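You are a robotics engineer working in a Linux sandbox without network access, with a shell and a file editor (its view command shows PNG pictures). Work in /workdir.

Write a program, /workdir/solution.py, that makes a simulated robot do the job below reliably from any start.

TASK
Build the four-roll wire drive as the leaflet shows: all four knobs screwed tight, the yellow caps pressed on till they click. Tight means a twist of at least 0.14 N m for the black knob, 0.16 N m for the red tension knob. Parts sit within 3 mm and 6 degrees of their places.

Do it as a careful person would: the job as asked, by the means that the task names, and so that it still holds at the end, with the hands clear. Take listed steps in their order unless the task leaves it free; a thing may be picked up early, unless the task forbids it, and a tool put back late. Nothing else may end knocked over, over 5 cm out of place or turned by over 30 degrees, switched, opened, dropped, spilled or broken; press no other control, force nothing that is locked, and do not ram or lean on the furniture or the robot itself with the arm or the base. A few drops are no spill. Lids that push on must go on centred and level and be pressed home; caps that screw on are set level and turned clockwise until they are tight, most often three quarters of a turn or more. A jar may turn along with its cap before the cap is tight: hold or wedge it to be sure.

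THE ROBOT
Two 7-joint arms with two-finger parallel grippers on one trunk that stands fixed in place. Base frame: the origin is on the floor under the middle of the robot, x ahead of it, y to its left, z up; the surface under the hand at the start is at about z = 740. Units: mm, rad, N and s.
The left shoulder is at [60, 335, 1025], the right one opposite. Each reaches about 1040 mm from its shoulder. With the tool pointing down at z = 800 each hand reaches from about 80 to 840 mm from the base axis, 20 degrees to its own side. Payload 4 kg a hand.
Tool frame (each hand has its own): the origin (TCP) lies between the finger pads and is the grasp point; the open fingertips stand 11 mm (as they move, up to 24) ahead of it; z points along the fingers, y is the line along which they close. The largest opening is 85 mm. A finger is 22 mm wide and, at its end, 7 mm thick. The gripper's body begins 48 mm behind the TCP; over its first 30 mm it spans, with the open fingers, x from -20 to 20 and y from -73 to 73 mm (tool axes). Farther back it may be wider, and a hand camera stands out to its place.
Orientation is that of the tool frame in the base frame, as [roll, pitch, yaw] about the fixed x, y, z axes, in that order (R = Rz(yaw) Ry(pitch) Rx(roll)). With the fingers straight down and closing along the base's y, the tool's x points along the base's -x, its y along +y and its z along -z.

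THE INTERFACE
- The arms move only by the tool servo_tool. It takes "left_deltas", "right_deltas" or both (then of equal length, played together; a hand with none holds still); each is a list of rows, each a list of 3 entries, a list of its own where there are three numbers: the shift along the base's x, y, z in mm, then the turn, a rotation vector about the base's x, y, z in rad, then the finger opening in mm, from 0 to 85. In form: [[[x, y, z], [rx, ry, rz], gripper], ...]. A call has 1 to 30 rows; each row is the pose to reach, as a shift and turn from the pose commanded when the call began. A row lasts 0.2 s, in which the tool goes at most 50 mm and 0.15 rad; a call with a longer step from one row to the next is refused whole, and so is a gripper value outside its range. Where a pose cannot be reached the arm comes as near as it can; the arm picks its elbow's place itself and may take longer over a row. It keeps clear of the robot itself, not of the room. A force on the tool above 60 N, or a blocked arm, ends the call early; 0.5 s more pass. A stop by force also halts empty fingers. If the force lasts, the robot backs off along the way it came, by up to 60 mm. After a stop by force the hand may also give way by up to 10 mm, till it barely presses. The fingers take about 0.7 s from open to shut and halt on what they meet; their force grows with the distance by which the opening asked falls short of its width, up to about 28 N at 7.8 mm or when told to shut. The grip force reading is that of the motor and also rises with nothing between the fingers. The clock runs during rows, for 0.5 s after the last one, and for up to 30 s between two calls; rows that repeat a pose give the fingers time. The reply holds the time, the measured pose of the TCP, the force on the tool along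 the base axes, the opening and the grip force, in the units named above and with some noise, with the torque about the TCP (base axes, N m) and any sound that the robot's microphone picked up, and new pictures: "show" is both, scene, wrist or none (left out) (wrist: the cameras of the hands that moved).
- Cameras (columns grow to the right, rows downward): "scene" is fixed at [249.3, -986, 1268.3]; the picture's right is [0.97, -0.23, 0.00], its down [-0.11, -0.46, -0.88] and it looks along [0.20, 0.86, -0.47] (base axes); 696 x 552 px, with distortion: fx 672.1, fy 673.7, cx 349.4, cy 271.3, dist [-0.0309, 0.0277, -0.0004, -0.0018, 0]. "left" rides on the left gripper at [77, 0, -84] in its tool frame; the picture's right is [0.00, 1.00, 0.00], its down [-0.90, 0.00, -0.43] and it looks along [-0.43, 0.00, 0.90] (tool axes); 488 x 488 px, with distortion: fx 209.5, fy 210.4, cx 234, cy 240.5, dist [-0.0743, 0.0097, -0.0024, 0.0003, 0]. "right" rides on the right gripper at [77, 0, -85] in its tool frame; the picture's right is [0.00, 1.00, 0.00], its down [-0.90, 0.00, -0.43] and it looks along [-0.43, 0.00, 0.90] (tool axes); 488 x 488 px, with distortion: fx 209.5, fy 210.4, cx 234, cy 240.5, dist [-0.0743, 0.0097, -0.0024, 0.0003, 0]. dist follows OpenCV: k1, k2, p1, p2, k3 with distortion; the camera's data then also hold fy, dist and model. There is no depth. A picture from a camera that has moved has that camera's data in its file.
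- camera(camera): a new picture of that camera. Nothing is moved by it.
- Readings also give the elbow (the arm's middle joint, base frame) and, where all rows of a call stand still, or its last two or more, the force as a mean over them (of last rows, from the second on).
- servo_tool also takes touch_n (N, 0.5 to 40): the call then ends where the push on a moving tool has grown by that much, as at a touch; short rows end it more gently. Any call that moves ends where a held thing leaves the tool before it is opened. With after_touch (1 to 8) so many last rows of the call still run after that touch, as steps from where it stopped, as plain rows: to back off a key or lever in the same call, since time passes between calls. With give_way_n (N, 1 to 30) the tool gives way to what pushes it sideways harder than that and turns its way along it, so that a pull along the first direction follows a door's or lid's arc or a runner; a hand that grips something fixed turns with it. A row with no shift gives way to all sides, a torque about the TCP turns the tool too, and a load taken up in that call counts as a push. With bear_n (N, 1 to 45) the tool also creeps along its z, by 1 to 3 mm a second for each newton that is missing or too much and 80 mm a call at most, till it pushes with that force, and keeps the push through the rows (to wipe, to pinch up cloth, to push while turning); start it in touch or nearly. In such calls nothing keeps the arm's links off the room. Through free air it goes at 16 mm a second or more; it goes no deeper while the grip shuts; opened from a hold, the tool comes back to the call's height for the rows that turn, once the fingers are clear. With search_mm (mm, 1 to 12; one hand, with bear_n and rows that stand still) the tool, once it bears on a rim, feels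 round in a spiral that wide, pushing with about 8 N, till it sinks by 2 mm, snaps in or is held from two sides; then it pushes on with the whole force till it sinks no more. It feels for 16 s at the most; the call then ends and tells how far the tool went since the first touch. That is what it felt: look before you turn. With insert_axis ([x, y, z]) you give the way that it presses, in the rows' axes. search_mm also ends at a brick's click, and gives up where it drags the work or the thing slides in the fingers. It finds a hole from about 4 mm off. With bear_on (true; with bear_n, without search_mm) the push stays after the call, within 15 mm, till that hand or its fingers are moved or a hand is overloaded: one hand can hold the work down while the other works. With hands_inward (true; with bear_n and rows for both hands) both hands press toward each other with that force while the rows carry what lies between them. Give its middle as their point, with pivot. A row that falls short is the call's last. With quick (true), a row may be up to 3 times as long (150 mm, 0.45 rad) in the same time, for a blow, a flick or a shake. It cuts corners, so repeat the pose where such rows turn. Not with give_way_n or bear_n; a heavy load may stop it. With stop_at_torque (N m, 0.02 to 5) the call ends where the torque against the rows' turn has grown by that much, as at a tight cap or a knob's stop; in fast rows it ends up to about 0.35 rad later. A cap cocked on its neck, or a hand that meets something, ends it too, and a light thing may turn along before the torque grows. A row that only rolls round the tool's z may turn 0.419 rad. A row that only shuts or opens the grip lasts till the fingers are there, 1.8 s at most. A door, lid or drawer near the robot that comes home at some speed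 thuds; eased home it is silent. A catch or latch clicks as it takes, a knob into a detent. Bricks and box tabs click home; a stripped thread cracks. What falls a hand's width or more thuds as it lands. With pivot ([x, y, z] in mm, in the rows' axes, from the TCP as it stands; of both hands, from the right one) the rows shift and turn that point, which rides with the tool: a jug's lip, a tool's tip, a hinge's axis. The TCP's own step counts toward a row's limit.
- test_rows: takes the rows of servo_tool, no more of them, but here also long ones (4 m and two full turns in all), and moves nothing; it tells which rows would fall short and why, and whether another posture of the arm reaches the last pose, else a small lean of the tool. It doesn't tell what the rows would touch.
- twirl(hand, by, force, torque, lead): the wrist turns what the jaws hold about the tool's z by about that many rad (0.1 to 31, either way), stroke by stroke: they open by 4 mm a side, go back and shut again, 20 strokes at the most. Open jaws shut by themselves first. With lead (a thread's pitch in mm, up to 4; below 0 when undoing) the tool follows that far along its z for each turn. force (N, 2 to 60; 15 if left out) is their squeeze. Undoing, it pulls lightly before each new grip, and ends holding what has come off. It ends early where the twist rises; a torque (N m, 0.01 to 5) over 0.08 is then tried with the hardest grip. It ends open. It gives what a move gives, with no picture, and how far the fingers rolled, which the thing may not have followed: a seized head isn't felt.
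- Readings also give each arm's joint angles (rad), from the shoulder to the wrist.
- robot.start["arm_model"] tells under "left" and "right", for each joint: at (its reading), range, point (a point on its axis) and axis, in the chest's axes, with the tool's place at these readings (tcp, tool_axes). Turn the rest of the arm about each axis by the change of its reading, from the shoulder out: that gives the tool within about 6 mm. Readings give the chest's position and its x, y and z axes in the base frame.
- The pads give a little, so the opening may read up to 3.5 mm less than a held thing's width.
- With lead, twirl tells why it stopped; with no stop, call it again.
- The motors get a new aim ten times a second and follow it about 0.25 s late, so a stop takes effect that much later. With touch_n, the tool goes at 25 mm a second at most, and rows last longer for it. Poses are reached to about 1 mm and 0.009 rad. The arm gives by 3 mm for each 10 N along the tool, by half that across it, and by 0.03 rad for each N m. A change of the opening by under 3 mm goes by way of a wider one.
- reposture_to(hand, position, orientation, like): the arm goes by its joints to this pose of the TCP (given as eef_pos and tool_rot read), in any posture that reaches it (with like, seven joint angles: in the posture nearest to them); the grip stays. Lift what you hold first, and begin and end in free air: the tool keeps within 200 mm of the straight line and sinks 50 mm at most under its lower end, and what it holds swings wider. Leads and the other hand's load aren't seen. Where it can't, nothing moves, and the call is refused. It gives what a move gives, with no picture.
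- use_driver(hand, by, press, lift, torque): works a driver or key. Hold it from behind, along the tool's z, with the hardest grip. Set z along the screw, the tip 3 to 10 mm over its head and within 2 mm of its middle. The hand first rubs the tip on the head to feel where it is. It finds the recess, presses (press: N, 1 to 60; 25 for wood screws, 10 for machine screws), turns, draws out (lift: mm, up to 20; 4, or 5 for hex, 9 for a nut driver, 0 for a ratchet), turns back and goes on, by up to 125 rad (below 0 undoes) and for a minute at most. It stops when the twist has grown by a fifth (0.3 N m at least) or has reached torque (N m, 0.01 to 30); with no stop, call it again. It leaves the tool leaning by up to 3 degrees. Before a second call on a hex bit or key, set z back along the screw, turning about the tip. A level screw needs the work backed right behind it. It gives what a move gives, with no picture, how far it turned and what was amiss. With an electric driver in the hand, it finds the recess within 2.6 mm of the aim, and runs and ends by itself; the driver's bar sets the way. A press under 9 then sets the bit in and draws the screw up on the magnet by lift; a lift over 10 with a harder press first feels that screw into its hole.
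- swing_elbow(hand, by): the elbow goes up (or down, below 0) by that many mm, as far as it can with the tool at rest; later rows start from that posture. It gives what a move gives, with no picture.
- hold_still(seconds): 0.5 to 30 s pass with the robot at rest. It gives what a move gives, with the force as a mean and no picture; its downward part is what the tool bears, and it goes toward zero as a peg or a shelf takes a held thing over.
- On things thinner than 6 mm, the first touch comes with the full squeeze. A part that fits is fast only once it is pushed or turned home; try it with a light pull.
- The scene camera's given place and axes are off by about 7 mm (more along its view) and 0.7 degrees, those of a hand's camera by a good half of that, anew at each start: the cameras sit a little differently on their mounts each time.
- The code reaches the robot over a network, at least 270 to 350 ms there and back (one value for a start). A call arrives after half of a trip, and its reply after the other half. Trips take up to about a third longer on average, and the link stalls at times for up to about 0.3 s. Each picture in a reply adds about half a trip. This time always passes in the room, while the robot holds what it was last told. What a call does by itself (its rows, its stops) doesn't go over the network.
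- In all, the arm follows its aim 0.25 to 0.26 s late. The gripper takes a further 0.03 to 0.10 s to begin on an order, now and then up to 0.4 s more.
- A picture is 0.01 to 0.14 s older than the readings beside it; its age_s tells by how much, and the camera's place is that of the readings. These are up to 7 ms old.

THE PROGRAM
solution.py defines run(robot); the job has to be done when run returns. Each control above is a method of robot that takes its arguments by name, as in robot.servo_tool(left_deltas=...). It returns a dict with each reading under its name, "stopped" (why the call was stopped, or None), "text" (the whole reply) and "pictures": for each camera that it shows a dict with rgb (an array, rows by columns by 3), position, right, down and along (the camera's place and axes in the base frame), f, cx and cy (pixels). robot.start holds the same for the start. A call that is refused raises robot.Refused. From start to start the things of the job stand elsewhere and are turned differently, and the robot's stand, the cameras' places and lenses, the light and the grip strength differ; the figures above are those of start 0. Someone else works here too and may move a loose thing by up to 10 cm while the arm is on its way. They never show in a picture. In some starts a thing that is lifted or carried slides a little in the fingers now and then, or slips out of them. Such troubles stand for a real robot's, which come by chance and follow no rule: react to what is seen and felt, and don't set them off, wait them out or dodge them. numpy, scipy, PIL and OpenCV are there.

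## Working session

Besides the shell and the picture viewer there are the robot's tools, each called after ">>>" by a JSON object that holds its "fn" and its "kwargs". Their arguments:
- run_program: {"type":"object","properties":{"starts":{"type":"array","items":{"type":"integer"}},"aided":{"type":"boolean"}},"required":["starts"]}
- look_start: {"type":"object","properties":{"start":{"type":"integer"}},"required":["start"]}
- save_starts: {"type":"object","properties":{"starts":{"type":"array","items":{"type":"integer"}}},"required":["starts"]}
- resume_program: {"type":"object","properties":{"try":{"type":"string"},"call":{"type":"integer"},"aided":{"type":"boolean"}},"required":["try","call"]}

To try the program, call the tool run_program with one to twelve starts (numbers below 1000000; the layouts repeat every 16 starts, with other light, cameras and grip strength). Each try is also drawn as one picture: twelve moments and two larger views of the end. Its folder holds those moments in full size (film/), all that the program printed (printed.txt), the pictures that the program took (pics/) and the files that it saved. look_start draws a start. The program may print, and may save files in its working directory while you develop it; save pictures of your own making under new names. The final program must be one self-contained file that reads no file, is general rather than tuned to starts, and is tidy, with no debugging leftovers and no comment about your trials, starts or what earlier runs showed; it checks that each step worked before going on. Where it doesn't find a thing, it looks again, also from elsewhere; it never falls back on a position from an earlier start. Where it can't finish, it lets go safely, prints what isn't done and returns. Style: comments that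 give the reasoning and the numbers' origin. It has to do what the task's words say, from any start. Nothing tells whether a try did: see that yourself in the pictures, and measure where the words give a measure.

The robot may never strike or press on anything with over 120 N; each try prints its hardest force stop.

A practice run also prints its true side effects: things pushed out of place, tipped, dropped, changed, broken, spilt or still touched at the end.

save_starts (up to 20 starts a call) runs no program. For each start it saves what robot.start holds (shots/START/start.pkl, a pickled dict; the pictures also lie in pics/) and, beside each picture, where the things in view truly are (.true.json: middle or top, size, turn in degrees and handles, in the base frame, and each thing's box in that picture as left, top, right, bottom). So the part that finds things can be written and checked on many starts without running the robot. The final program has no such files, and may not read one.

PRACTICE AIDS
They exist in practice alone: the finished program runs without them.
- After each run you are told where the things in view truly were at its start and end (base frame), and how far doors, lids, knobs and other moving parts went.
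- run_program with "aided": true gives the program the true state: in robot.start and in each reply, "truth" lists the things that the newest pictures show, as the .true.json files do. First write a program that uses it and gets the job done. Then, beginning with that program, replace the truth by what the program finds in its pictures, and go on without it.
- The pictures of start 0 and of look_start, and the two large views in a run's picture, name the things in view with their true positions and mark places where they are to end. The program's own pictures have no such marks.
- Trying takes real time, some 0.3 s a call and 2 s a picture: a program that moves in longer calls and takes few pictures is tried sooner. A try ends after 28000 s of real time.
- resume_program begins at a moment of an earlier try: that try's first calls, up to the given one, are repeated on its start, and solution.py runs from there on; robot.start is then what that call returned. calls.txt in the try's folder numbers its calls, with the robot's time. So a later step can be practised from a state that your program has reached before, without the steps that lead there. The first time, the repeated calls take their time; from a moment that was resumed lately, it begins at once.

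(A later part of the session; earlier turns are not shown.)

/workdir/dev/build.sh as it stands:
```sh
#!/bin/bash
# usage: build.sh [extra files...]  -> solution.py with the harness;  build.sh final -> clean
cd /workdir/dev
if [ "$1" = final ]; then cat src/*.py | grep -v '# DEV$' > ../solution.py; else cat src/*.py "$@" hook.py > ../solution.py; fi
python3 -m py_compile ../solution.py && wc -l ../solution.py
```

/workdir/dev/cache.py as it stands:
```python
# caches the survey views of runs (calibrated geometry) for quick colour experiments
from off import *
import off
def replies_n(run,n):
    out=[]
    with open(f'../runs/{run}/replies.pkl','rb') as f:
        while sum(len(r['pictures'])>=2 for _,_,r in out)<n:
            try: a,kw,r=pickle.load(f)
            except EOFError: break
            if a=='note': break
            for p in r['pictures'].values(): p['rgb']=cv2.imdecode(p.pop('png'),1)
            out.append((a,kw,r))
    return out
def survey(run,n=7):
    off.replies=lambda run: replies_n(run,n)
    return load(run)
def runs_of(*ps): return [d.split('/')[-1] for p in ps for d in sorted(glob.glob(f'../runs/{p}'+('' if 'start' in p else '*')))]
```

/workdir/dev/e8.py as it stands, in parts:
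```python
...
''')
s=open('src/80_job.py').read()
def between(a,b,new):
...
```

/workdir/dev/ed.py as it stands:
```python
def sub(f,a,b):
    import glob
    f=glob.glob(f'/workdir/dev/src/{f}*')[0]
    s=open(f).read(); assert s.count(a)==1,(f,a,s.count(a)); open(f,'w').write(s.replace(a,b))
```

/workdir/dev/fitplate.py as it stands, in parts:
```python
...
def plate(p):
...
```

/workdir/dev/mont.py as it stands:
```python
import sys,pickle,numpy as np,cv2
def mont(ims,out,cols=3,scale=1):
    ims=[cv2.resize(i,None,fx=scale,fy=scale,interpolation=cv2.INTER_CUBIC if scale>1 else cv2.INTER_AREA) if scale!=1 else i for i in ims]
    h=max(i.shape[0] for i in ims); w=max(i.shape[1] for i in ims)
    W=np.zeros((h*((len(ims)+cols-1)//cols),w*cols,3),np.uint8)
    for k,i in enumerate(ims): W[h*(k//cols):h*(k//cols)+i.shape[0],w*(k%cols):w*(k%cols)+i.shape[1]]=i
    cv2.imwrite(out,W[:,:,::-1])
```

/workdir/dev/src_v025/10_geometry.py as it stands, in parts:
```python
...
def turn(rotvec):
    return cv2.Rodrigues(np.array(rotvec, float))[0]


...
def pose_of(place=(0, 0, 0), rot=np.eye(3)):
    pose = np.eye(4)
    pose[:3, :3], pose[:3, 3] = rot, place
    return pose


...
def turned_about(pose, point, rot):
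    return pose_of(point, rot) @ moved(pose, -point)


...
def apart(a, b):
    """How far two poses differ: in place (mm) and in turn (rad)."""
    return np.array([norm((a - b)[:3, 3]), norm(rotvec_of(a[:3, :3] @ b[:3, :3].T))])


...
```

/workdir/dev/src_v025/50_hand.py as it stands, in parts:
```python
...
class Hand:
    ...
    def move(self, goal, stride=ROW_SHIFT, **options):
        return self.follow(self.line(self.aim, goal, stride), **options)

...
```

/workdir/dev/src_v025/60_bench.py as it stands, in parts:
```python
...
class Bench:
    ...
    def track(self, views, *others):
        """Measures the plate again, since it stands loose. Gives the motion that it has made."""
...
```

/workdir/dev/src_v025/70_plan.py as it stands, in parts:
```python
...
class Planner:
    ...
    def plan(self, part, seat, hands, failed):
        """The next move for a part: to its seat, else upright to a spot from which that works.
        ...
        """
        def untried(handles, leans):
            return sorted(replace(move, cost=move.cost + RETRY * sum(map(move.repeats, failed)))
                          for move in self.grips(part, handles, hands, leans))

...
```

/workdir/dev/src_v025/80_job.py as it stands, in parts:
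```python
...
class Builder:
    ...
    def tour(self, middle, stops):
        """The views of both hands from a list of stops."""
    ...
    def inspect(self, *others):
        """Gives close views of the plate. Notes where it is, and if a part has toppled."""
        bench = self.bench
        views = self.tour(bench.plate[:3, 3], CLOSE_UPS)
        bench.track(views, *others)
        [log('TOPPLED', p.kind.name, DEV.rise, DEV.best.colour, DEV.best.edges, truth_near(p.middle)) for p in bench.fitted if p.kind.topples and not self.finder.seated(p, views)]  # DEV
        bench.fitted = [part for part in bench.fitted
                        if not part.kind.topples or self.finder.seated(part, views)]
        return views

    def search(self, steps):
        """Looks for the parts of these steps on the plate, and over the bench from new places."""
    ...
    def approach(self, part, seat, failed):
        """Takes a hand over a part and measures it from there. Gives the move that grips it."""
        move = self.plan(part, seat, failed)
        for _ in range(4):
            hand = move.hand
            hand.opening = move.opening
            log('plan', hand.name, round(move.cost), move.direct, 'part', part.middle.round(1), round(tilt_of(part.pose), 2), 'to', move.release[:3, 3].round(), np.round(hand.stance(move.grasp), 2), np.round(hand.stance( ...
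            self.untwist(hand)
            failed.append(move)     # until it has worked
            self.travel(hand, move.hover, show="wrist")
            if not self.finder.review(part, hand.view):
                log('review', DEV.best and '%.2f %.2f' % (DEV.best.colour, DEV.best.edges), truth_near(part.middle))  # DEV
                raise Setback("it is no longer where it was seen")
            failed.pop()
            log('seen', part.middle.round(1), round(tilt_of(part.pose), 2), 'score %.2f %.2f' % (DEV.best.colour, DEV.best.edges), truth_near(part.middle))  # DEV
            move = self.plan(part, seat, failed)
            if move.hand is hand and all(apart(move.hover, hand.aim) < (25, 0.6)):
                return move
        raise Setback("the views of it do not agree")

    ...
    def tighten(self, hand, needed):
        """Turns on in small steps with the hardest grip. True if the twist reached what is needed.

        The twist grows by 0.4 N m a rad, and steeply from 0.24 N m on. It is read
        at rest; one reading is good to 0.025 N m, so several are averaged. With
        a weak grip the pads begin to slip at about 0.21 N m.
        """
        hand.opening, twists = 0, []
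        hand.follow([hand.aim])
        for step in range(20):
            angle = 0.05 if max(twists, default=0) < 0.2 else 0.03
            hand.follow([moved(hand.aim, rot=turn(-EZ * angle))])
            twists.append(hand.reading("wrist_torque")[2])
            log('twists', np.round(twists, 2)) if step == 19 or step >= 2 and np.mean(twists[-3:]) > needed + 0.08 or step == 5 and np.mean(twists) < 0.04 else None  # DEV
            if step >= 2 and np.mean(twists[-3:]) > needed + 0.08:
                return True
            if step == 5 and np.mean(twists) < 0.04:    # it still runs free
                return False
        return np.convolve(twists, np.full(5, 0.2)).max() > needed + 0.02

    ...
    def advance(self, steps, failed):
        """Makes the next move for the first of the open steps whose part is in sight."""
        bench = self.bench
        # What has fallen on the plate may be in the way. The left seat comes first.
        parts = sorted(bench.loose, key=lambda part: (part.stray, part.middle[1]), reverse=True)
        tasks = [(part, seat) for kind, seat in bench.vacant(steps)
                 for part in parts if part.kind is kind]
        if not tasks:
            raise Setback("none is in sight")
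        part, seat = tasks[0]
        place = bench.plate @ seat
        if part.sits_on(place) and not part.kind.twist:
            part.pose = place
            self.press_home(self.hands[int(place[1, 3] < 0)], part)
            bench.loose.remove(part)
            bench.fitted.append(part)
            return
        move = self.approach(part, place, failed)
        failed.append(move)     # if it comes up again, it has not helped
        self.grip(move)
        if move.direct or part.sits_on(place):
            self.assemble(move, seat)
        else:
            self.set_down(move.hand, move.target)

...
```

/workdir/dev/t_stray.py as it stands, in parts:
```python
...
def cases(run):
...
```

```bash
cd /workdir/dev; grep -A3 'stock 18' ../runs/025_start3022/log.txt | grep '^plan' | cut -c1-70;  grep -A3 'stock 18' ../runs/025_start3015/log.txt | grep '^plan' | cut -c1-70; python3 - <<'E'
from ed import sub
sub('80','''        at rest; one reading is good to 0.025 N m, so several are averaged. With
        a weak grip the pads begin to slip at about 0.21 N m.
''','''        at rest; one reading is good to 0.025 N m, so several are averaged. A weak
        grip slips from flute to flute of the red knob, with peaks of about 0.22 N m;
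        the steps are enough for four flutes, each of which draws it a little tighter.
''')
sub('80','for step in range(20):','for step in range(36):')
sub('80','if step == 19 or','if step == 35 or')
sub('80','''        bench.track(views, *others)
        [log(''','''        try:
            bench.track(views, *others)
        except Setback:     # it has been moved too far for the close views
            bench.track(self.tour(bench.plate[:3, 3] + next(self.shifts), SURVEY), *others)
            views = self.tour(bench.plate[:3, 3], CLOSE_UPS)
            bench.track(views, *others)
        [log(''')
E
cat > t_far.py <<'E'
from t_stray import *
import off; off.log=lambda *a: print('   ',*a,end='')
for run in runs_of(*sys.argv[1:]):
  for B,kind,vs,t in cases(run):
    P=B.plate; print(run,len(B.fitted),end='')
    m=pose_of((70,-70,0))@turned_about(np.eye(4),P[:3,3],turn(EZ*.3))
    B.plate=m@P
    for p in B.fitted: p.pose=m@p.pose
    try: B.track(vs[4:12]); print('',apart(B.plate,P))
    except Setback as e: print(e)
E
python3 t_far.py 025_start3015 025_start3023 024_start2100
```

```text
plan left 57 True part [418.1 429.5 745.9] 0.0 to [424.  35. 824.] [37
plan left 55 True part [476.1 471.9 745.9] 0.0 to [424.  35. 824.] [44
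plan right 59 True part [310.  303.5 756.3] 0.0 to [425.  85. 824.] [6
plan right 51 True part [364.8 202.1 756.3] 0.0 to [425.  85. 824.] [6
plan left 77 False part [ 228.  -111.9  752.6] 0.34 to [301. -67. 777.
plan right 51 True part [285.3 255.7 758.1] 0.0 to [465.  85. 855.] [6
025_start3015 0    TRACK [-0. -0.] -0.0 0.66 [0.35 0.  ]
025_start3015 11    TRACK [-0.2 -0.3] -0.07 0.44 [0.32 0.  ]
025_start3015 12    TRACK [ 0.2 -0.3] 0.01 0.44 [0.25 0.  ]
025_start3023 14    TRACK [-0.1  0.1] 0.01 0.48 [0.11 0.  ]
024_start2100 1    TRACK [-0.1  0. ] 0.01 0.6 [0.2 0. ]
024_start2100 2    TRACK [-0.4 -0.3] -0.0 0.59 [0.44 0.  ]
024_start2100 2    TRACK [-0.1 -0.1] 0.07 0.55 [0.4 0. ]
024_start2100 8    TRACK [-0.2 -0.1] -0.06 0.44 [0.56 0.  ]
024_start2100 8    TRACK [-0.4 -0.2] 0.0 0.49 [0.42 0.  ]
024_start2100 11    TRACK [-0.2 -0.1] -0.02 0.45 [0.37 0.  ]
024_start2100 13    TRACK [-0.4 -0.3] -0.02 0.44 [0.65 0.  ]
```

```bash
cd /workdir/dev; ./build.sh; rm -rf src_v028; cp -r src src_v028
```

```text
2111 ../solution.py
```

>>> {"fn": "run_program", "kwargs": {"starts": [3024,3025,3026,3027,3028,3029,3030,3031,3032,3033,3034,3035]}}

```text
start 3024: the program ran to its end; ended at 982 s after 275 calls; force stops 0; side effects: none; picture: runs/028_start3024/film.png
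truly, at the start (base frame, mm): brass pinion middle [378.0, -41.0, 756.0], turned 178.0 degrees; white wire guide middle [410.0, 99.0, 768.0], turned 102.0 degrees; white gear middle [589.0, 196.0, 756.0], turned 36.0 degrees; grooved drive roll middle [372.0, -144.0, 756.0], turned 147.0 degrees; pressure arm middle [561.0, 310.0, 767.0], turned 71.0 degrees; black pressure roll middle [274.0, 91.0, 751.0], turned -29.0 degrees; brass wire guide middle [372.0, 321.0, 768.0], turned -176.0 degrees; white gear middle [459.0, -495.0, 746.0], turned 171.0 degrees; grooved drive roll middle [546.0, -342.0, 756.0], turned 87.0 degrees; pressure arm middle [572.0, -478.0, 763.0], turned -151.0 degrees; black pressure roll middle [440.0, -397.0, 756.0], turned -8.0 degrees; brass wire guide middle [295.0, -303.0, 768.0], turned 177.0 degrees; black knob middle [300.0, 206.0, 762.0], turned -150.0 degrees; yellow axle cap middle [264.0, -99.0, 748.0], turned -125.0 degrees; red tension knob middle [330.0, 72.0, 773.0], turned 109.0 degrees; black knob middle [272.0, -199.0, 753.0], turned 90.0 degrees
truly, at the end (base frame, mm): brass pinion middle [461.0, -60.0, 806.0], turned 118.0 degrees; white wire guide middle [495.0, -60.0, 818.0], turned 90.0 degrees; white gear middle [475.0, -15.0, 806.0], turned 6.0 degrees; grooved drive roll middle [475.0, -15.0, 818.0], turned 102.0 degrees; pressure arm middle [516.0, -1.0, 817.0], turned 90.0 degrees; black pressure roll middle [515.0, -15.0, 818.0], turned -48.0 degrees; brass wire guide middle [496.0, 22.0, 818.0], turned -90.0 degrees; white gear middle [474.0, -105.0, 806.0], turned -143.0 degrees; grooved drive roll middle [475.0, -105.0, 818.0], turned 132.0 degrees; pressure arm middle [515.0, -120.0, 817.0],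 turned -90.0 degrees; black pressure roll middle [516.0, -106.0, 818.0], turned 37.0 degrees; brass wire guide middle [495.0, -142.0, 818.0], turned 90.0 degrees; black knob middle [475.0, -15.0, 836.0], turned -104.0 degrees; yellow axle cap middle [516.0, -15.0, 832.0], turned -111.0 degrees; red tension knob middle [516.0, 44.0, 835.0], turned 117.0 degrees; black knob middle [475.0, -105.0, 836.0], turned 129.0 degrees
pressure arm: stopped in row 12 (left hand): the held thing left the tool
The wire drive is built.

start 3025: the program ran to its end; ended at 853 s after 253 calls; force stops 0; side effects: none; picture: runs/028_start3025/film.png
truly, at the start (base frame, mm): brass pinion middle [353.0, -153.0, 756.0], turned -117.0 degrees; white wire guide middle [385.0, -379.0, 768.0], turned 45.0 degrees; white gear middle [655.0, 327.0, 746.0], turned -94.0 degrees; grooved drive roll middle [424.0, 243.0, 756.0], turned -139.0 degrees; pressure arm middle [514.0, 79.0, 767.0], turned 170.0 degrees; black pressure roll middle [370.0, 122.0, 756.0], turned -114.0 degrees; brass wire guide middle [414.0, 66.0, 768.0], turned 152.0 degrees; white gear middle [641.0, -279.0, 756.0], turned 110.0 degrees; grooved drive roll middle [414.0, -288.0, 756.0], turned -20.0 degrees; pressure arm middle [445.0, -507.0, 766.0], turned 87.0 degrees; black pressure roll middle [506.0, -549.0, 746.0], turned 47.0 degrees; brass wire guide middle [554.0, -455.0, 768.0], turned 162.0 degrees; black knob middle [365.0, 190.0, 762.0], turned -163.0 degrees; yellow axle cap middle [667.0, -154.0, 758.0], turned 65.0 degrees; red tension knob middle [515.0, 129.0, 773.0], turned -20.0 degrees; black knob middle [408.0, -191.0, 762.0], turned -85.0 degrees
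truly, at the end (base frame, mm): brass pinion middle [511.0, -110.0, 806.0], turned -106.0 degrees; white wire guide middle [545.0, -110.0, 818.0], turned 90.0 degrees; white gear middle [524.0, -65.0, 806.0], turned -154.0 degrees; grooved drive roll middle [524.0, -65.0, 818.0], turned -94.0 degrees; pressure arm middle [566.0, -51.0, 817.0], turned 90.0 degrees; black pressure roll middle [565.0, -65.0, 818.0], turned -162.0 degrees; brass wire guide middle [545.0, -28.0, 818.0], turned 90.0 degrees; white gear middle [525.0, -155.0, 806.0], turned 140.0 degrees; grooved drive roll middle [525.0, -155.0, 818.0], turned -50.0 degrees; pressure arm middle [565.0, -168.0, 817.0], turned -90.0 degrees; black pressure roll middle [566.0, -154.0, 818.0], turned 105.0 degrees; brass wire guide middle [545.0, -192.0, 818.0], turned 90.0 degrees; black knob middle [524.0, -65.0, 836.0], turned -96.0 degrees; yellow axle cap middle [566.0, -65.0, 832.0], turned 80.0 degrees; red tension knob middle [565.0, -6.0, 835.0], turned -18.0 degrees; black knob middle [525.0, -155.0, 836.0], turned -56.0 degrees
The wire drive is built.

start 3026: the program ran to its end; ended at 852 s after 243 calls; force stops 0; side effects: none; picture: runs/028_start3026/film.png
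truly, at the start (base frame, mm): brass pinion middle [423.0, -232.0, 756.0], turned 41.0 degrees; white wire guide middle [672.0, 175.0, 768.0], turned -73.0 degrees; white gear middle [444.0, 158.0, 756.0], turned 88.0 degrees; grooved drive roll middle [381.0, 95.0, 753.0], turned -102.0 degrees; pressure arm middle [588.0, 243.0, 767.0], turned 88.0 degrees; black pressure roll middle [446.0, 79.0, 756.0], turned 173.0 degrees; brass wire guide middle [492.0, 101.0, 768.0], turned 164.0 degrees; white gear middle [655.0, -238.0, 756.0], turned 33.0 degrees; grooved drive roll middle [568.0, -195.0, 756.0], turned 91.0 degrees; pressure arm middle [704.0, -346.0, 767.0], turned -178.0 degrees; black pressure roll middle [491.0, -344.0, 756.0], turned -41.0 degrees; brass wire guide middle [597.0, -375.0, 758.0], turned 132.0 degrees; black knob middle [666.0, 255.0, 762.0], turned -80.0 degrees; yellow axle cap middle [601.0, 362.0, 758.0], turned -88.0 degrees; red tension knob middle [361.0, 244.0, 763.0], turned -130.0 degrees; black knob middle [574.0, -267.0, 762.0], turned 26.0 degrees
truly, at the end (base frame, mm): brass pinion middle [561.0, 40.0, 806.0], turned 86.0 degrees; white wire guide middle [595.0, 40.0, 818.0], turned -90.0 degrees; white gear middle [575.0, 85.0, 806.0], turned 58.0 degrees; grooved drive roll middle [574.0, 85.0, 818.0], turned -156.0 degrees; pressure arm middle [615.0, 99.0, 817.0], turned 90.0 degrees; black pressure roll middle [615.0, 84.0, 818.0], turned 141.0 degrees; brass wire guide middle [595.0, 122.0, 818.0], turned 90.0 degrees; white gear middle [575.0, -5.0, 806.0], turned 63.0 degrees; grooved drive roll middle [575.0, -4.0, 818.0], turned 121.0 degrees; pressure arm middle [616.0, -19.0, 817.0], turned -90.0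 degrees; black pressure roll middle [616.0, -4.0, 818.0], turned 15.0 degrees; brass wire guide middle [596.0, -42.0, 818.0], turned 90.0 degrees; black knob middle [575.0, 85.0, 837.0], turned -48.0 degrees; yellow axle cap middle [615.0, 85.0, 832.0], turned -132.0 degrees; red tension knob middle [615.0, 144.0, 835.0], turned -105.0 degrees; black knob middle [575.0, -5.0, 836.0], turned 78.0 degrees
The wire drive is built.

start 3027: the program ran to its end; ended at 946 s after 270 calls; force stops 0; side effects: none; picture: runs/028_start3027/film.png
truly, at the start (base frame, mm): brass pinion middle [457.0, 220.0, 756.0], turned 171.0 degrees; white wire guide middle [389.0, -376.0, 768.0], turned -146.0 degrees; white gear middle [578.0, 60.0, 756.0], turned -179.0 degrees; grooved drive roll middle [524.0, 207.0, 756.0], turned -137.0 degrees; pressure arm middle [626.0, 122.0, 767.0], turned 173.0 degrees; black pressure roll middle [420.0, 71.0, 756.0], turned -88.0 degrees; brass wire guide middle [664.0, 193.0, 768.0], turned -64.0 degrees; white gear middle [659.0, -134.0, 756.0], turned 79.0 degrees; grooved drive roll middle [626.0, -597.0, 746.0], turned 48.0 degrees; pressure arm middle [383.0, -518.0, 767.0], turned 160.0 degrees; black pressure roll middle [374.0, -236.0, 756.0], turned -109.0 degrees; brass wire guide middle [452.0, -327.0, 768.0], turned -16.0 degrees; black knob middle [312.0, 134.0, 753.0], turned 78.0 degrees; yellow axle cap middle [445.0, -157.0, 758.0], turned 164.0 degrees; red tension knob middle [666.0, 8.0, 773.0], turned -157.0 degrees; black knob middle [318.0, -338.0, 752.0], turned 166.0 degrees
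truly, at the end (base frame, mm): brass pinion middle [511.0, -159.0, 806.0], turned 105.0 degrees; white wire guide middle [545.0, -159.0, 818.0], turned -90.0 degrees; white gear middle [524.0, -114.0, 806.0], turned 146.0 degrees; grooved drive roll middle [524.0, -114.0, 818.0], turned -91.0 degrees; pressure arm middle [564.0, -100.0, 817.0], turned 90.0 degrees; black pressure roll middle [564.0, -114.0, 818.0], turned -135.0 degrees; brass wire guide middle [545.0, -77.0, 818.0], turned -90.0 degrees; white gear middle [525.0, -204.0, 806.0], turned 79.0 degrees; grooved drive roll middle [525.0, -204.0, 818.0], turned 76.0 degrees; pressure arm middle [565.0, -217.0, 817.0], turned -90.0 degrees; black pressure roll middle [565.0, -204.0, 818.0], turned -155.0 degrees; brass wire guide middle [545.0, -241.0, 818.0], turned -90.0 degrees; black knob middle [524.0, -114.0, 837.0], turned -173.0 degrees; yellow axle cap middle [564.0, -114.0, 832.0], turned 164.0 degrees; red tension knob middle [565.0, -55.0, 835.0], turned 179.0 degrees; black knob middle [524.0, -204.0, 836.0], turned -68.0 degrees
The wire drive is built.

start 3028: the program ran to its end; ended at 1089 s after 290 calls; force stops 0; side effects: none; picture: runs/028_start3028/film.png
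truly, at the start (base frame, mm): brass pinion middle [386.0, -193.0, 755.0], turned -152.0 degrees; white wire guide middle [372.0, -108.0, 758.0], turned 46.0 degrees; white gear middle [582.0, 343.0, 756.0], turned 66.0 degrees; grooved drive roll middle [702.0, 157.0, 756.0], turned -145.0 degrees; pressure arm middle [511.0, 303.0, 767.0], turned 73.0 degrees; black pressure roll middle [379.0, 312.0, 752.0], turned -129.0 degrees; brass wire guide middle [472.0, -109.0, 768.0], turned 82.0 degrees; white gear middle [697.0, -55.0, 756.0], turned 151.0 degrees; grooved drive roll middle [446.0, -34.0, 756.0], turned -154.0 degrees; pressure arm middle [649.0, -255.0, 767.0], turned -90.0 degrees; black pressure roll middle [667.0, -360.0, 752.0], turned -37.0 degrees; brass wire guide middle [415.0, 26.0, 768.0], turned -179.0 degrees; black knob middle [771.0, 299.0, 752.0], turned -132.0 degrees; yellow axle cap middle [700.0, 379.0, 758.0], turned -107.0 degrees; red tension knob middle [658.0, 467.0, 763.0], turned -38.0 degrees; black knob middle [747.0, -165.0, 753.0], turned -86.0 degrees
truly, at the end (base frame, mm): brass pinion middle [561.0, 40.0, 806.0], turned -98.0 degrees; white wire guide middle [595.0, 41.0, 818.0], turned 90.0 degrees; white gear middle [575.0, 85.0, 806.0], turned 20.0 degrees; grooved drive roll middle [575.0, 86.0, 818.0], turned -114.0 degrees; pressure arm middle [615.0, 99.0, 817.0], turned 90.0 degrees; black pressure roll middle [616.0, 85.0, 818.0], turned -130.0 degrees; brass wire guide middle [595.0, -41.0, 818.0], turned 90.0 degrees; white gear middle [575.0, -4.0, 806.0], turned -149.0 degrees; grooved drive roll middle [575.0, -4.0, 818.0], turned -155.0 degrees; pressure arm middle [615.0, -18.0, 817.0],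 turned -90.0 degrees; black pressure roll middle [615.0, -4.0, 818.0], turned 21.0 degrees; brass wire guide middle [595.0, 123.0, 818.0], turned -90.0 degrees; black knob middle [575.0, 86.0, 836.0], turned 101.0 degrees; yellow axle cap middle [615.0, 85.0, 832.0], turned -152.0 degrees; red tension knob middle [616.0, 145.0, 835.0], turned -13.0 degrees; black knob middle [575.0, -4.0, 837.0], turned 59.0 degrees
black knob: the views of it do not agree
The wire drive is built.

start 3029: the program ran to its end; ended at 984 s after 272 calls; force stops 0; side effects: none; picture: runs/028_start3029/film.png
truly, at the start (base frame, mm): brass pinion middle [553.0, 37.0, 756.0], turned 51.0 degrees; white wire guide middle [263.0, -230.0, 768.0], turned 110.0 degrees; white gear middle [576.0, 261.0, 754.0], turned 132.0 degrees; grooved drive roll middle [246.0, 311.0, 756.0], turned 38.0 degrees; pressure arm middle [525.0, 407.0, 764.0], turned 106.0 degrees; black pressure roll middle [391.0, 396.0, 751.0], turned -94.0 degrees; brass wire guide middle [425.0, 155.0, 768.0], turned -108.0 degrees; white gear middle [324.0, -221.0, 756.0], turned 58.0 degrees; grooved drive roll middle [406.0, -433.0, 746.0], turned 66.0 degrees; pressure arm middle [491.0, -379.0, 767.0], turned 54.0 degrees; black pressure roll middle [324.0, -365.0, 756.0], turned 88.0 degrees; brass wire guide middle [252.0, -68.0, 768.0], turned -117.0 degrees; black knob middle [593.0, -27.0, 753.0], turned -92.0 degrees; yellow axle cap middle [279.0, -9.0, 758.0], turned 17.0 degrees; red tension knob middle [418.0, 338.0, 773.0], turned -167.0 degrees; black knob middle [403.0, -241.0, 762.0], turned -163.0 degrees
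truly, at the end (base frame, mm): brass pinion middle [409.0, -10.0, 806.0], turned 98.0 degrees; white wire guide middle [443.0, -10.0, 818.0], turned 90.0 degrees; white gear middle [423.0, 35.0, 806.0], turned 74.0 degrees; grooved drive roll middle [423.0, 35.0, 818.0], turned -22.0 degrees; pressure arm middle [464.0, 50.0, 817.0], turned 90.0 degrees; black pressure roll middle [464.0, 36.0, 818.0], turned -48.0 degrees; brass wire guide middle [444.0, 72.0, 818.0], turned -90.0 degrees; white gear middle [423.0, -54.0, 806.0], turned 11.0 degrees; grooved drive roll middle [423.0, -55.0, 818.0], turned 51.0 degrees; pressure arm middle [464.0, -68.0, 817.0], turned -90.0 degrees; black pressure roll middle [464.0, -54.0, 818.0], turned 82.0 degrees; brass wire guide middle [444.0, -92.0, 818.0], turned -89.0 degrees; black knob middle [423.0, 35.0, 837.0], turned 82.0 degrees; yellow axle cap middle [464.0, -54.0, 832.0], turned 47.0 degrees; red tension knob middle [464.0, 94.0, 835.0], turned -138.0 degrees; black knob middle [423.0, -55.0, 837.0], turned -116.0 degrees
white gear: it is no longer where it was seen
The wire drive is built.

start 3030: the program ran to its end; ended at 1071 s after 319 calls; force stops 0; side effects: none; picture: runs/028_start3030/film.png
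truly, at the start (base frame, mm): brass pinion middle [247.0, -243.0, 756.0], turned -26.0 degrees; white wire guide middle [221.0, -187.0, 758.0], turned -90.0 degrees; white gear middle [382.0, 188.0, 756.0], turned 68.0 degrees; grooved drive roll middle [526.0, 265.0, 756.0], turned 81.0 degrees; pressure arm middle [579.0, 352.0, 766.0], turned -160.0 degrees; black pressure roll middle [384.0, 261.0, 756.0], turned 29.0 degrees; brass wire guide middle [261.0, -126.0, 768.0], turned 35.0 degrees; white gear middle [455.0, -187.0, 756.0], turned 16.0 degrees; grooved drive roll middle [543.0, -77.0, 756.0], turned 116.0 degrees; pressure arm middle [317.0, -234.0, 767.0], turned 71.0 degrees; black pressure roll middle [449.0, -456.0, 746.0], turned -109.0 degrees; brass wire guide middle [310.0, -13.0, 768.0], turned -120.0 degrees; black knob middle [216.0, 134.0, 752.0], turned -137.0 degrees; yellow axle cap middle [432.0, 309.0, 758.0], turned -88.0 degrees; red tension knob middle [288.0, 144.0, 773.0], turned 106.0 degrees; black knob middle [587.0, -259.0, 752.0], turned -121.0 degrees
truly, at the end (base frame, mm): brass pinion middle [412.0, -10.0, 806.0], turned 4.0 degrees; white wire guide middle [445.0, -10.0, 818.0], turned -91.0 degrees; white gear middle [425.0, 34.0, 806.0], turned 53.0 degrees; grooved drive roll middle [426.0, 34.0, 818.0], turned 35.0 degrees; pressure arm middle [466.0, 48.0, 817.0], turned 89.0 degrees; black pressure roll middle [465.0, 34.0, 818.0], turned 76.0 degrees; brass wire guide middle [445.0, -92.0, 818.0], turned 90.0 degrees; white gear middle [425.0, -56.0, 806.0], turned 30.0 degrees; grooved drive roll middle [425.0, -56.0, 818.0], turned 175.0 degrees; pressure arm middle [466.0, -69.0, 817.0], turned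 -90.0 degrees; black pressure roll middle [466.0, -55.0, 818.0], turned -66.0 degrees; brass wire guide middle [446.0, 72.0, 818.0], turned -91.0 degrees; black knob middle [425.0, 35.0, 837.0], turned -21.0 degrees; yellow axle cap middle [466.0, 34.0, 832.0], turned -130.0 degrees; red tension knob middle [466.0, 93.0, 835.0], turned 133.0 degrees; black knob middle [425.0, -55.0, 837.0], turned -73.0 degrees
brass pinion: stopped in row 9 (left hand): the held thing left the tool
pressure arm: stopped in row 9 (left hand): the held thing left the tool
The wire drive is built.

start 3031: the program ran to its end; ended at 901 s after 263 calls; force stops 0; side effects: none; picture: runs/028_start3031/film.png
truly, at the start (base frame, mm): brass pinion middle [272.0, -178.0, 756.0], turned -52.0 degrees; white wire guide middle [528.0, 89.0, 768.0], turned 142.0 degrees; white gear middle [310.0, 304.0, 756.0], turned 89.0 degrees; grooved drive roll middle [227.0, 43.0, 752.0], turned -68.0 degrees; pressure arm middle [369.0, 417.0, 767.0], turned -158.0 degrees; black pressure roll middle [223.0, 281.0, 751.0], turned -104.0 degrees; brass wire guide middle [549.0, 379.0, 768.0], turned 109.0 degrees; white gear middle [552.0, -36.0, 756.0], turned -154.0 degrees; grooved drive roll middle [374.0, -313.0, 756.0], turned -178.0 degrees; pressure arm middle [380.0, -187.0, 767.0], turned 152.0 degrees; black pressure roll middle [229.0, -107.0, 752.0], turned -166.0 degrees; brass wire guide middle [291.0, 105.0, 768.0], turned 139.0 degrees; black knob middle [335.0, 74.0, 762.0], turned -154.0 degrees; yellow axle cap middle [285.0, 193.0, 758.0], turned 0.0 degrees; red tension knob middle [480.0, 382.0, 773.0], turned -58.0 degrees; black knob middle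 [338.0, -114.0, 762.0], turned 19.0 degrees
truly, at the end (base frame, mm): brass pinion middle [411.0, 40.0, 806.0], turned -66.0 degrees; white wire guide middle [444.0, 40.0, 818.0], turned 90.0 degrees; white gear middle [424.0, 85.0, 806.0], turned 120.0 degrees; grooved drive roll middle [424.0, 85.0, 818.0], turned -125.0 degrees; pressure arm middle [464.0, 99.0, 817.0], turned 90.0 degrees; black pressure roll middle [465.0, 85.0, 818.0], turned -90.0 degrees; brass wire guide middle [444.0, 122.0, 818.0], turned 90.0 degrees; white gear middle [424.0, -5.0, 806.0], turned 162.0 degrees; grooved drive roll middle [425.0, -5.0, 818.0], turned 136.0 degrees; pressure arm middle [465.0, -19.0, 817.0], turned -90.0 degrees; black pressure roll middle [465.0, -5.0, 818.0], turned 165.0 degrees; brass wire guide middle [445.0, -42.0, 818.0], turned 91.0 degrees; black knob middle [424.0, 85.0, 837.0], turned -125.0 degrees; yellow axle cap middle [465.0, 85.0, 832.0], turned 30.0 degrees; red tension knob middle [465.0, 144.0, 835.0], turned -38.0 degrees; black knob middle [424.0, -5.0, 836.0], turned 67.0 degrees
The wire drive is built.

start 3032: the program ran to its end; ended at 873 s after 256 calls; force stops 0; side effects: none; picture: runs/028_start3032/film.png
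truly, at the start (base frame, mm): brass pinion middle [340.0, -363.0, 756.0], turned 174.0 degrees; white wire guide middle [555.0, -309.0, 768.0], turned -80.0 degrees; white gear middle [488.0, 20.0, 756.0], turned -48.0 degrees; grooved drive roll middle [396.0, 74.0, 756.0], turned -54.0 degrees; pressure arm middle [401.0, 205.0, 767.0], turned -74.0 degrees; black pressure roll middle [552.0, 143.0, 756.0], turned -155.0 degrees; brass wire guide middle [523.0, -67.0, 768.0], turned -56.0 degrees; white gear middle [543.0, -201.0, 756.0], turned 36.0 degrees; grooved drive roll middle [230.0, -245.0, 753.0], turned 118.0 degrees; pressure arm middle [405.0, -435.0, 767.0], turned -96.0 degrees; black pressure roll middle [590.0, -518.0, 746.0], turned 97.0 degrees; brass wire guide middle [291.0, -379.0, 768.0], turned 179.0 degrees; black knob middle [306.0, 176.0, 762.0], turned -176.0 degrees; yellow axle cap middle [241.0, -48.0, 758.0], turned 81.0 degrees; red tension knob middle [273.0, -179.0, 773.0], turned 8.0 degrees; black knob middle [284.0, -514.0, 762.0], turned -161.0 degrees
truly, at the end (base frame, mm): brass pinion middle [410.0, -160.0, 806.0], turned -158.0 degrees; white wire guide middle [444.0, -161.0, 818.0], turned -90.0 degrees; white gear middle [424.0, -115.0, 806.0], turned -80.0 degrees; grooved drive roll middle [424.0, -115.0, 818.0], turned -84.0 degrees; pressure arm middle [464.0, -102.0, 817.0], turned 90.0 degrees; black pressure roll middle [465.0, -116.0, 818.0], turned -108.0 degrees; brass wire guide middle [445.0, -78.0, 818.0], turned -90.0 degrees; white gear middle [423.0, -205.0, 806.0], turned 95.0 degrees; grooved drive roll middle [423.0, -205.0, 818.0], turned 146.0 degrees; pressure arm middle [464.0, -220.0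, 817.0], turned -90.0 degrees; black pressure roll middle [464.0, -206.0, 818.0], turned 99.0 degrees; brass wire guide middle [444.0, -243.0, 818.0], turned 90.0 degrees; black knob middle [424.0, -115.0, 837.0], turned -106.0 degrees; yellow axle cap middle [464.0, -116.0, 832.0], turned 96.0 degrees; red tension knob middle [465.0, -56.0, 835.0], turned 23.0 degrees; black knob middle [424.0, -205.0, 836.0], turned -92.0 degrees
The wire drive is built.

start 3033: the program ran to its end; ended at 877 s after 259 calls; force stops 0; side effects: none; picture: runs/028_start3033/film.png
truly, at the start (base frame, mm): brass pinion middle [646.0, 106.0, 756.0], turned 89.0 degrees; white wire guide middle [408.0, 75.0, 768.0], turned -62.0 degrees; white gear middle [597.0, 241.0, 756.0], turned -119.0 degrees; grooved drive roll middle [642.0, 18.0, 756.0], turned 7.0 degrees; pressure arm middle [641.0, 361.0, 767.0], turned 69.0 degrees; black pressure roll middle [559.0, 376.0, 756.0], turned 67.0 degrees; brass wire guide middle [365.0, 162.0, 768.0], turned 37.0 degrees; white gear middle [655.0, -346.0, 756.0], turned 135.0 degrees; grooved drive roll middle [341.0, -261.0, 756.0], turned -51.0 degrees; pressure arm middle [432.0, -363.0, 767.0], turned 7.0 degrees; black pressure roll middle [491.0, -246.0, 756.0], turned 167.0 degrees; brass wire guide middle [444.0, 7.0, 768.0], turned 67.0 degrees; black knob middle [505.0, 245.0, 762.0], turned -146.0 degrees; yellow axle cap middle [328.0, 62.0, 748.0], turned -97.0 degrees; red tension knob middle [405.0, 312.0, 773.0], turned -46.0 degrees; black knob middle [525.0, -423.0, 752.0], turned 146.0 degrees
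truly, at the end (base frame, mm): brass pinion middle [511.0, -11.0, 806.0], turned 136.0 degrees; white wire guide middle [545.0, -10.0, 818.0], turned -90.0 degrees; white gear middle [524.0, 34.0, 806.0], turned -89.0 degrees; grooved drive roll middle [524.0, 34.0, 818.0], turned -53.0 degrees; pressure arm middle [565.0, 49.0, 817.0], turned 90.0 degrees; black pressure roll middle [565.0, 35.0, 818.0], turned 7.0 degrees; brass wire guide middle [545.0, 72.0, 818.0], turned 90.0 degrees; white gear middle [524.0, -56.0, 806.0], turned 135.0 degrees; grooved drive roll middle [524.0, -56.0, 818.0], turned -8.0 degrees; pressure arm middle [565.0, -70.0, 817.0], turned -90.0 degrees; black pressure roll middle [565.0, -56.0, 818.0], turned -167.0 degrees; brass wire guide middle [544.0, -93.0, 818.0], turned 90.0 degrees; black knob middle [524.0, 34.0, 836.0], turned -113.0 degrees; yellow axle cap middle [565.0, 35.0, 832.0], turned -97.0 degrees; red tension knob middle [565.0, 93.0, 835.0], turned -11.0 degrees; black knob middle [524.0, -56.0, 836.0], turned -143.0 degrees
The wire drive is built.

start 3034: the program ran to its end; ended at 859 s after 244 calls; force stops 0; side effects: none; picture: runs/028_start3034/film.png
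truly, at the start (base frame, mm): brass pinion middle [565.0, 79.0, 756.0], turned -18.0 degrees; white wire guide middle [361.0, -227.0, 768.0], turned -171.0 degrees; white gear middle [273.0, 247.0, 756.0], turned 63.0 degrees; grooved drive roll middle [411.0, 206.0, 756.0], turned 20.0 degrees; pressure arm middle [413.0, 456.0, 759.0], turned -171.0 degrees; black pressure roll middle [376.0, 327.0, 756.0], turned -172.0 degrees; brass wire guide middle [457.0, 256.0, 768.0], turned -108.0 degrees; white gear middle [556.0, -168.0, 756.0], turned 93.0 degrees; grooved drive roll middle [548.0, -397.0, 746.0], turned -136.0 degrees; pressure arm middle [264.0, -224.0, 767.0], turned -53.0 degrees; black pressure roll middle [454.0, -276.0, 756.0], turned 6.0 degrees; brass wire guide middle [346.0, 19.0, 768.0], turned -30.0 degrees; black knob middle [261.0, 336.0, 762.0], turned 18.0 degrees; yellow axle cap middle [218.0, -15.0, 748.0], turned 79.0 degrees; red tension knob middle [565.0, 171.0, 773.0], turned 172.0 degrees; black knob middle [566.0, -248.0, 762.0], turned -84.0 degrees
truly, at the end (base frame, mm): brass pinion middle [411.0, 40.0, 806.0], turned -4.0 degrees; white wire guide middle [446.0, 41.0, 818.0], turned -90.0 degrees; white gear middle [425.0, 86.0, 806.0], turned 48.0 degrees; grooved drive roll middle [425.0, 85.0, 818.0], turned 34.0 degrees; pressure arm middle [467.0, 100.0, 817.0], turned 90.0 degrees; black pressure roll middle [467.0, 86.0, 818.0], turned -128.0 degrees; brass wire guide middle [446.0, 123.0, 818.0], turned -90.0 degrees; white gear middle [426.0, -5.0, 806.0], turned 123.0 degrees; grooved drive roll middle [425.0, -4.0, 818.0], turned 179.0 degrees; pressure arm middle [466.0, -19.0, 817.0], turned -90.0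 degrees; black pressure roll middle [466.0, -5.0, 818.0], turned -41.0 degrees; brass wire guide middle [445.0, -41.0, 818.0], turned -90.0 degrees; black knob middle [425.0, 86.0, 836.0], turned 103.0 degrees; yellow axle cap middle [467.0, 86.0, 832.0], turned 79.0 degrees; red tension knob middle [466.0, 144.0, 835.0], turned 177.0 degrees; black knob middle [425.0, -4.0, 837.0], turned -31.0 degrees
The wire drive is built.

start 3035: the program ran to its end; ended at 1072 s after 293 calls; force stops 0; side effects: none; picture: runs/028_start3035/film.png
truly, at the start (base frame, mm): brass pinion middle [604.0, -181.0, 756.0], turned 130.0 degrees; white wire guide middle [381.0, -312.0, 768.0], turned -99.0 degrees; white gear middle [286.0, 194.0, 755.0], turned 177.0 degrees; grooved drive roll middle [628.0, 186.0, 753.0], turned 29.0 degrees; pressure arm middle [420.0, 97.0, 767.0], turned -84.0 degrees; black pressure roll middle [498.0, 214.0, 756.0], turned -156.0 degrees; brass wire guide middle [571.0, -44.0, 768.0], turned -29.0 degrees; white gear middle [358.0, -541.0, 746.0], turned 88.0 degrees; grooved drive roll middle [329.0, -453.0, 756.0], turned -116.0 degrees; pressure arm middle [566.0, -387.0, 767.0], turned 77.0 degrees; black pressure roll middle [474.0, -329.0, 756.0], turned 113.0 degrees; brass wire guide middle [268.0, 36.0, 758.0], turned 19.0 degrees; black knob middle [511.0, 347.0, 752.0], turned -88.0 degrees; yellow axle cap middle [399.0, -72.0, 758.0], turned 173.0 degrees; red tension knob middle [425.0, 209.0, 773.0], turned -91.0 degrees; black knob middle [658.0, -483.0, 754.0], turned -92.0 degrees
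truly, at the end (base frame, mm): brass pinion middle [461.0, -109.0, 806.0], turned 132.0 degrees; white wire guide middle [496.0, -109.0, 818.0], turned -90.0 degrees; white gear middle [475.0, -64.0, 806.0], turned 143.0 degrees; grooved drive roll middle [475.0, -65.0, 818.0], turned 83.0 degrees; pressure arm middle [515.0, -50.0, 817.0], turned 90.0 degrees; black pressure roll middle [515.0, -64.0, 818.0], turned -109.0 degrees; brass wire guide middle [495.0, -192.0, 818.0], turned -90.0 degrees; white gear middle [475.0, -154.0, 806.0], turned 118.0 degrees; grooved drive roll middle [475.0, -154.0, 818.0], turned -175.0 degrees; pressure arm middle [515.0, -168.0, 817.0], turned -90.0 degrees; black pressure roll middle [515.0, -154.0, 818.0], turned 82.0 degrees; brass wire guide middle [495.0, -27.0, 818.0], turned 90.0 degrees; black knob middle [475.0, -64.0, 836.0], turned -65.0 degrees; yellow axle cap middle [515.0, -154.0, 832.0], turned 172.0 degrees; red tension knob middle [516.0, -5.0, 835.0], turned -86.0 degrees; black knob middle [475.0, -154.0, 836.0], turned -14.0 degrees
brass wire guide: stopped in row 10 (right hand): the held thing left the tool
black knob: stopped in row 8 (right hand): the held thing left the tool
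The wire drive is built.
```

```bash
cd /workdir/dev; python3 sm.py 028 | grep -v SLID | cut -c1-170; grep -B40 'do not agree' ../runs/028_start3028/log.txt | grep -v '^  [0-9]' | tail -12 | cut -c1-170;  grep -A60 'do not agree' ../runs/028_start3028/log.txt | grep -v '^  [0-9]' | head -12 | cut -c1-170; for d in ../runs/025* ../runs/028*; do echo -n "$(grep -c snap $d/log.txt) "; done
```

```text
== 028_start3024
  52 187.4s pressure arm | SETBACK stopped in row 12 (left hand): the held thing left the tool
  tw 5 0.21 0.24 0.27  tw 5 0.25 0.22 0.26  tw 9 0.23 0.21 0.3  tw 15 0.2 0.23 0.32  END 275 981.6s/1967
== 028_start3025
  48 170.2s brass wire guide | placed rise -2.2 0.76 0.69
  55 188.5s white wire guide | placed rise 0.2 0.90 0.30
  tw 11 0.21 0.26 0.23  tw 5 0.2 0.22 0.27  tw 9 0.25 0.22 0.28  tw 6 0.22 0.24 0.27  END 253 853.3s/1818
== 028_start3026
  83 263.4s grooved drive roll | placed rise 2.3 0.95 0.30
  tw 5 0.24 0.23 0.21  tw 7 0.27 0.26 0.31  tw 8 0.26 0.26 0.24  tw 8 0.16 0.28 0.3  END 243 852.3s/1773
== 028_start3027
  68 253.2s pressure arm | placed rise 2.2 0.97 0.54
  82 298.5s grooved drive roll | placed rise 2.4 0.94 0.34
  tw 4 0.21 0.23 0.23  tw 8 0.22 0.22 0.25  tw 10 0.24 0.27 0.25  tw 13 0.24 0.25 0.25  END 270 946.2s/2125
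== 028_start3028
  60 205.2s pressure arm | TRACK [1. -1.] -0.02 0.56
  tw 6 0.25 0.22 0.22  162 551.8s black knob | SETBACK the views of it do not agree
  tw 3 0.19 0.24 0.24  tw 9 0.26 0.23 0.26  tw 10 0.21 0.3 0.29  END 290 1088.9s/2018
== 028_start3029
  14 77.1s white gear | review 0.01 0.08
  14 77.1s white gear | SETBACK it is no longer where it was seen
  95 355.3s black pressure roll | placed rise 2.1 0.91 0.58
  tw 5 0.25 0.22 0.28  tw 5 0.21 0.22 0.24  tw 11 0.23 0.25 0.26  tw 10 0.24 0.25 0.27  END 272 984.1s/1998
== 028_start3030
  27 117.6s brass pinion | SETBACK stopped in row 9 (left hand): the held thing left the tool
  75 291.8s pressure arm | SETBACK stopped in row 9 (left hand): the held thing left the tool
  tw 11 0.21 0.23 0.23  tw 5 0.23 0.24 0.25  tw 33 0.25 0.29 0.21  tw 23 0.21 0.28 0.24  END 319 1071.0s/2210
== 028_start3031
  tw 6 0.21 0.2 0.27  tw 7 0.2 0.2 0.4  tw 7 0.19 0.22 0.32  tw 7 0.2 0.27 0.26  END 263 901.2s/2017
== 028_start3032
  79 264.8s grooved drive roll | placed rise 0.7 0.98 0.32
  tw 4 0.21 0.22 0.27  tw 6 0.21 0.23 0.24  tw 12 0.27 0.19 0.28  tw 8 0.22 0.3 0.25  END 256 872.9s/1785
== 028_start3033
  tw 5 0.24 0.22 0.25  tw 6 0.23 0.24 0.26  178 597.0s black knob | placed rise 2.1 0.90 0.68
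  tw 11 0.24 0.22 0.27  tw 13 0.26 0.21 0.28  END 259 876.7s/1848
== 028_start3034
  tw 9 0.24 0.27 0.34  tw 4 0.23 0.21 0.23  tw 7 0.27 0.26 0.23  tw 9 0.26 0.28 0.25  END 244 858.6s/1826
== 028_start3035
  48 172.7s brass wire guide | SETBACK stopped in row 10 (right hand): the held thing left the tool
  tw 6 0.21 0.25 0.27  170 595.8s black knob | SETBACK stopped in row 8 (right hand): the held thing left the tool
  tw 6 0.26 0.22 0.21  tw 10 0.17 0.27 0.28  tw 8 0.25 0.29 0.29  END 293 1071.7s/2235
track [1.  0.5] -0.13 0.71
placed rise -0.6 0.90 0.65 
===== black knob [575.7  -3.7 824.2]
plan left 267 False part [ 746.8 -164.1  752.7] 1.57 to [ 523. -149.  780.] [684.26  -0.84   0.92   0.76   1.49] [540.09  -1.1    1.32   0.71   2.2 ]
seen [ 746.7 -164.   752.7] 1.57 score 0.78 0.72 
plan right 293 False part [ 746.7 -164.   752.7] 1.57 to [ 586. -144.  787.] [544.42   0.29  -0.45   0.23  -0.61] [474.42   0.59  -1.     0.56  -1.98]
seen [ 747.  -164.3  752.7] 1.57 score 0.76 0.63 
plan left 278 False part [ 747.  -164.3  752.7] 1.57 to [ 523. -149.  780.] [688.94  -0.85   0.91   0.8    1.49] [540.09  -1.1    1.32   0.71   2.2 ]
seen [ 746.5 -163.8  752.7] 1.57 score 0.81 0.72 
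plan right 293 False part [ 746.5 -163.8  752.7] 1.57 to [ 586. -144.  787.] [544.58   0.29  -0.47   0.23  -0.64] [474.42   0.59  -1.     0.56  -1.98]
seen [ 747.1 -164.1  752.7] 1.57 score 0.77 0.67 
SETBACK the views of it do not agree
SETBACK the views of it do not agree
===== black knob [575.7  -3.7 824.2]
track [0.2 0.3] -0.15 0.55
stock 18 []
plan right 280 False part [ 746.6 -164.3  752.7] 1.57 to [ 586. -144.  787.] [544.34   0.29  -0.45   0.23  -0.62] [474.42   0.59  -1.     0.56  -1.98]
seen [ 746.9 -164.   752.7] 1.57 score 0.75 0.61 
plan left 277 False part [ 746.9 -164.   752.7] 1.57 to [ 523. -149.  780.] [685.94  -0.84   0.92   0.78   1.49] [540.09  -1.1    1.32   0.71   2.2 ]
seen [ 746.5 -163.7  752.7] 1.57 score 0.81 0.73 
plan right 293 False part [ 746.5 -163.7  752.7] 1.57 to [ 586. -144.  787.] [544.5    0.29  -0.46   0.23  -0.62] [474.42   0.59  -1.     0.56  -1.98]
seen [ 746.6 -164.4  752.7] 1.57 score 0.79 0.66 
plan left 277 False part [ 746.6 -164.4  752.7] 1.57 to [ 523. -149.  780.] [685.52  -0.84   0.92   0.77   1.49] [540.09  -1.1    1.32   0.71   2.2 ]
seen [ 746.6 -164.6  754.6] 1.57 score 0.84 0.72 
2 2 2 2 2 2 2 2 2 2 2 2 2 2 2 2 2 2 2 2 2 2 2 2 
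```

```bash
cd /workdir/dev; python3 - <<'E'
from ed import sub
import re
sub('80','''        """Takes a hand over a part and measures it from there. Gives the move that grips it."""
''','''        """Takes a hand over a part and measures it from there. Gives the move that grips it.

        Each move that is begun counts as tried: if it comes up again, it has not helped.
        """
''')
sub('80','''            failed.append(move)     # until it has worked
''','''            failed.append(move)
''')
sub('80','''            failed.pop()
''','')
sub('80','''            move = self.plan(part, seat, failed)
            if move.hand is hand and all(apart(move.hover, hand.aim) < (25, 0.6)):
''','''            move = self.plan(part, seat, failed[:-1])
            if move.hand is hand and all(apart(move.hover, hand.aim) < (25, 0.6)):
                failed[-1] = move
''')
sub('80','''        failed.append(move)     # if it comes up again, it has not helped
''','')
sub('70','''        def untried(handles, leans):''','''        def ranked(handles, leans):''')
for f in ('src/70_plan.py','src/80_job.py'):
    s=open(f).read(); s=re.sub(r'\bfailed\b','tried',s).replace('untried(','ranked('); open(f,'w').write(s)
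E
grep -n 'tried' src/7*.py src/8*.py | cut -c1-140; ./build.sh final; awk 'length>100' ../solution.py; ./build.sh; cp -r src src_v029
```

```text
src/70_plan.py:10:RETRY = 100             # for a grip that has been tried
src/70_plan.py:210:    def plan(self, part, seat, hands, tried):
src/70_plan.py:218:            return sorted(replace(move, cost=move.cost + RETRY * sum(map(move.repeats, tried)))
src/80_job.py:121:    def plan(self, part, seat, tried):
src/80_job.py:124:        move = planner.plan(part, seat, self.hands, tried)
src/80_job.py:135:    def approach(self, part, seat, tried):
src/80_job.py:138:        Each move that is begun counts as tried: if it comes up again, it has not helped.
src/80_job.py:140:        move = self.plan(part, seat, tried)
src/80_job.py:146:            tried.append(move)
src/80_job.py:152:            move = self.plan(part, seat, tried[:-1])
src/80_job.py:154:                tried[-1] = move
src/80_job.py:331:    def advance(self, steps, tried):
src/80_job.py:348:        move = self.approach(part, place, tried)
src/80_job.py:357:        tried, upset, tries = [], False, 0
src/80_job.py:367:                self.advance(steps, tried)
2029 ../solution.py
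2113 ../solution.py
```

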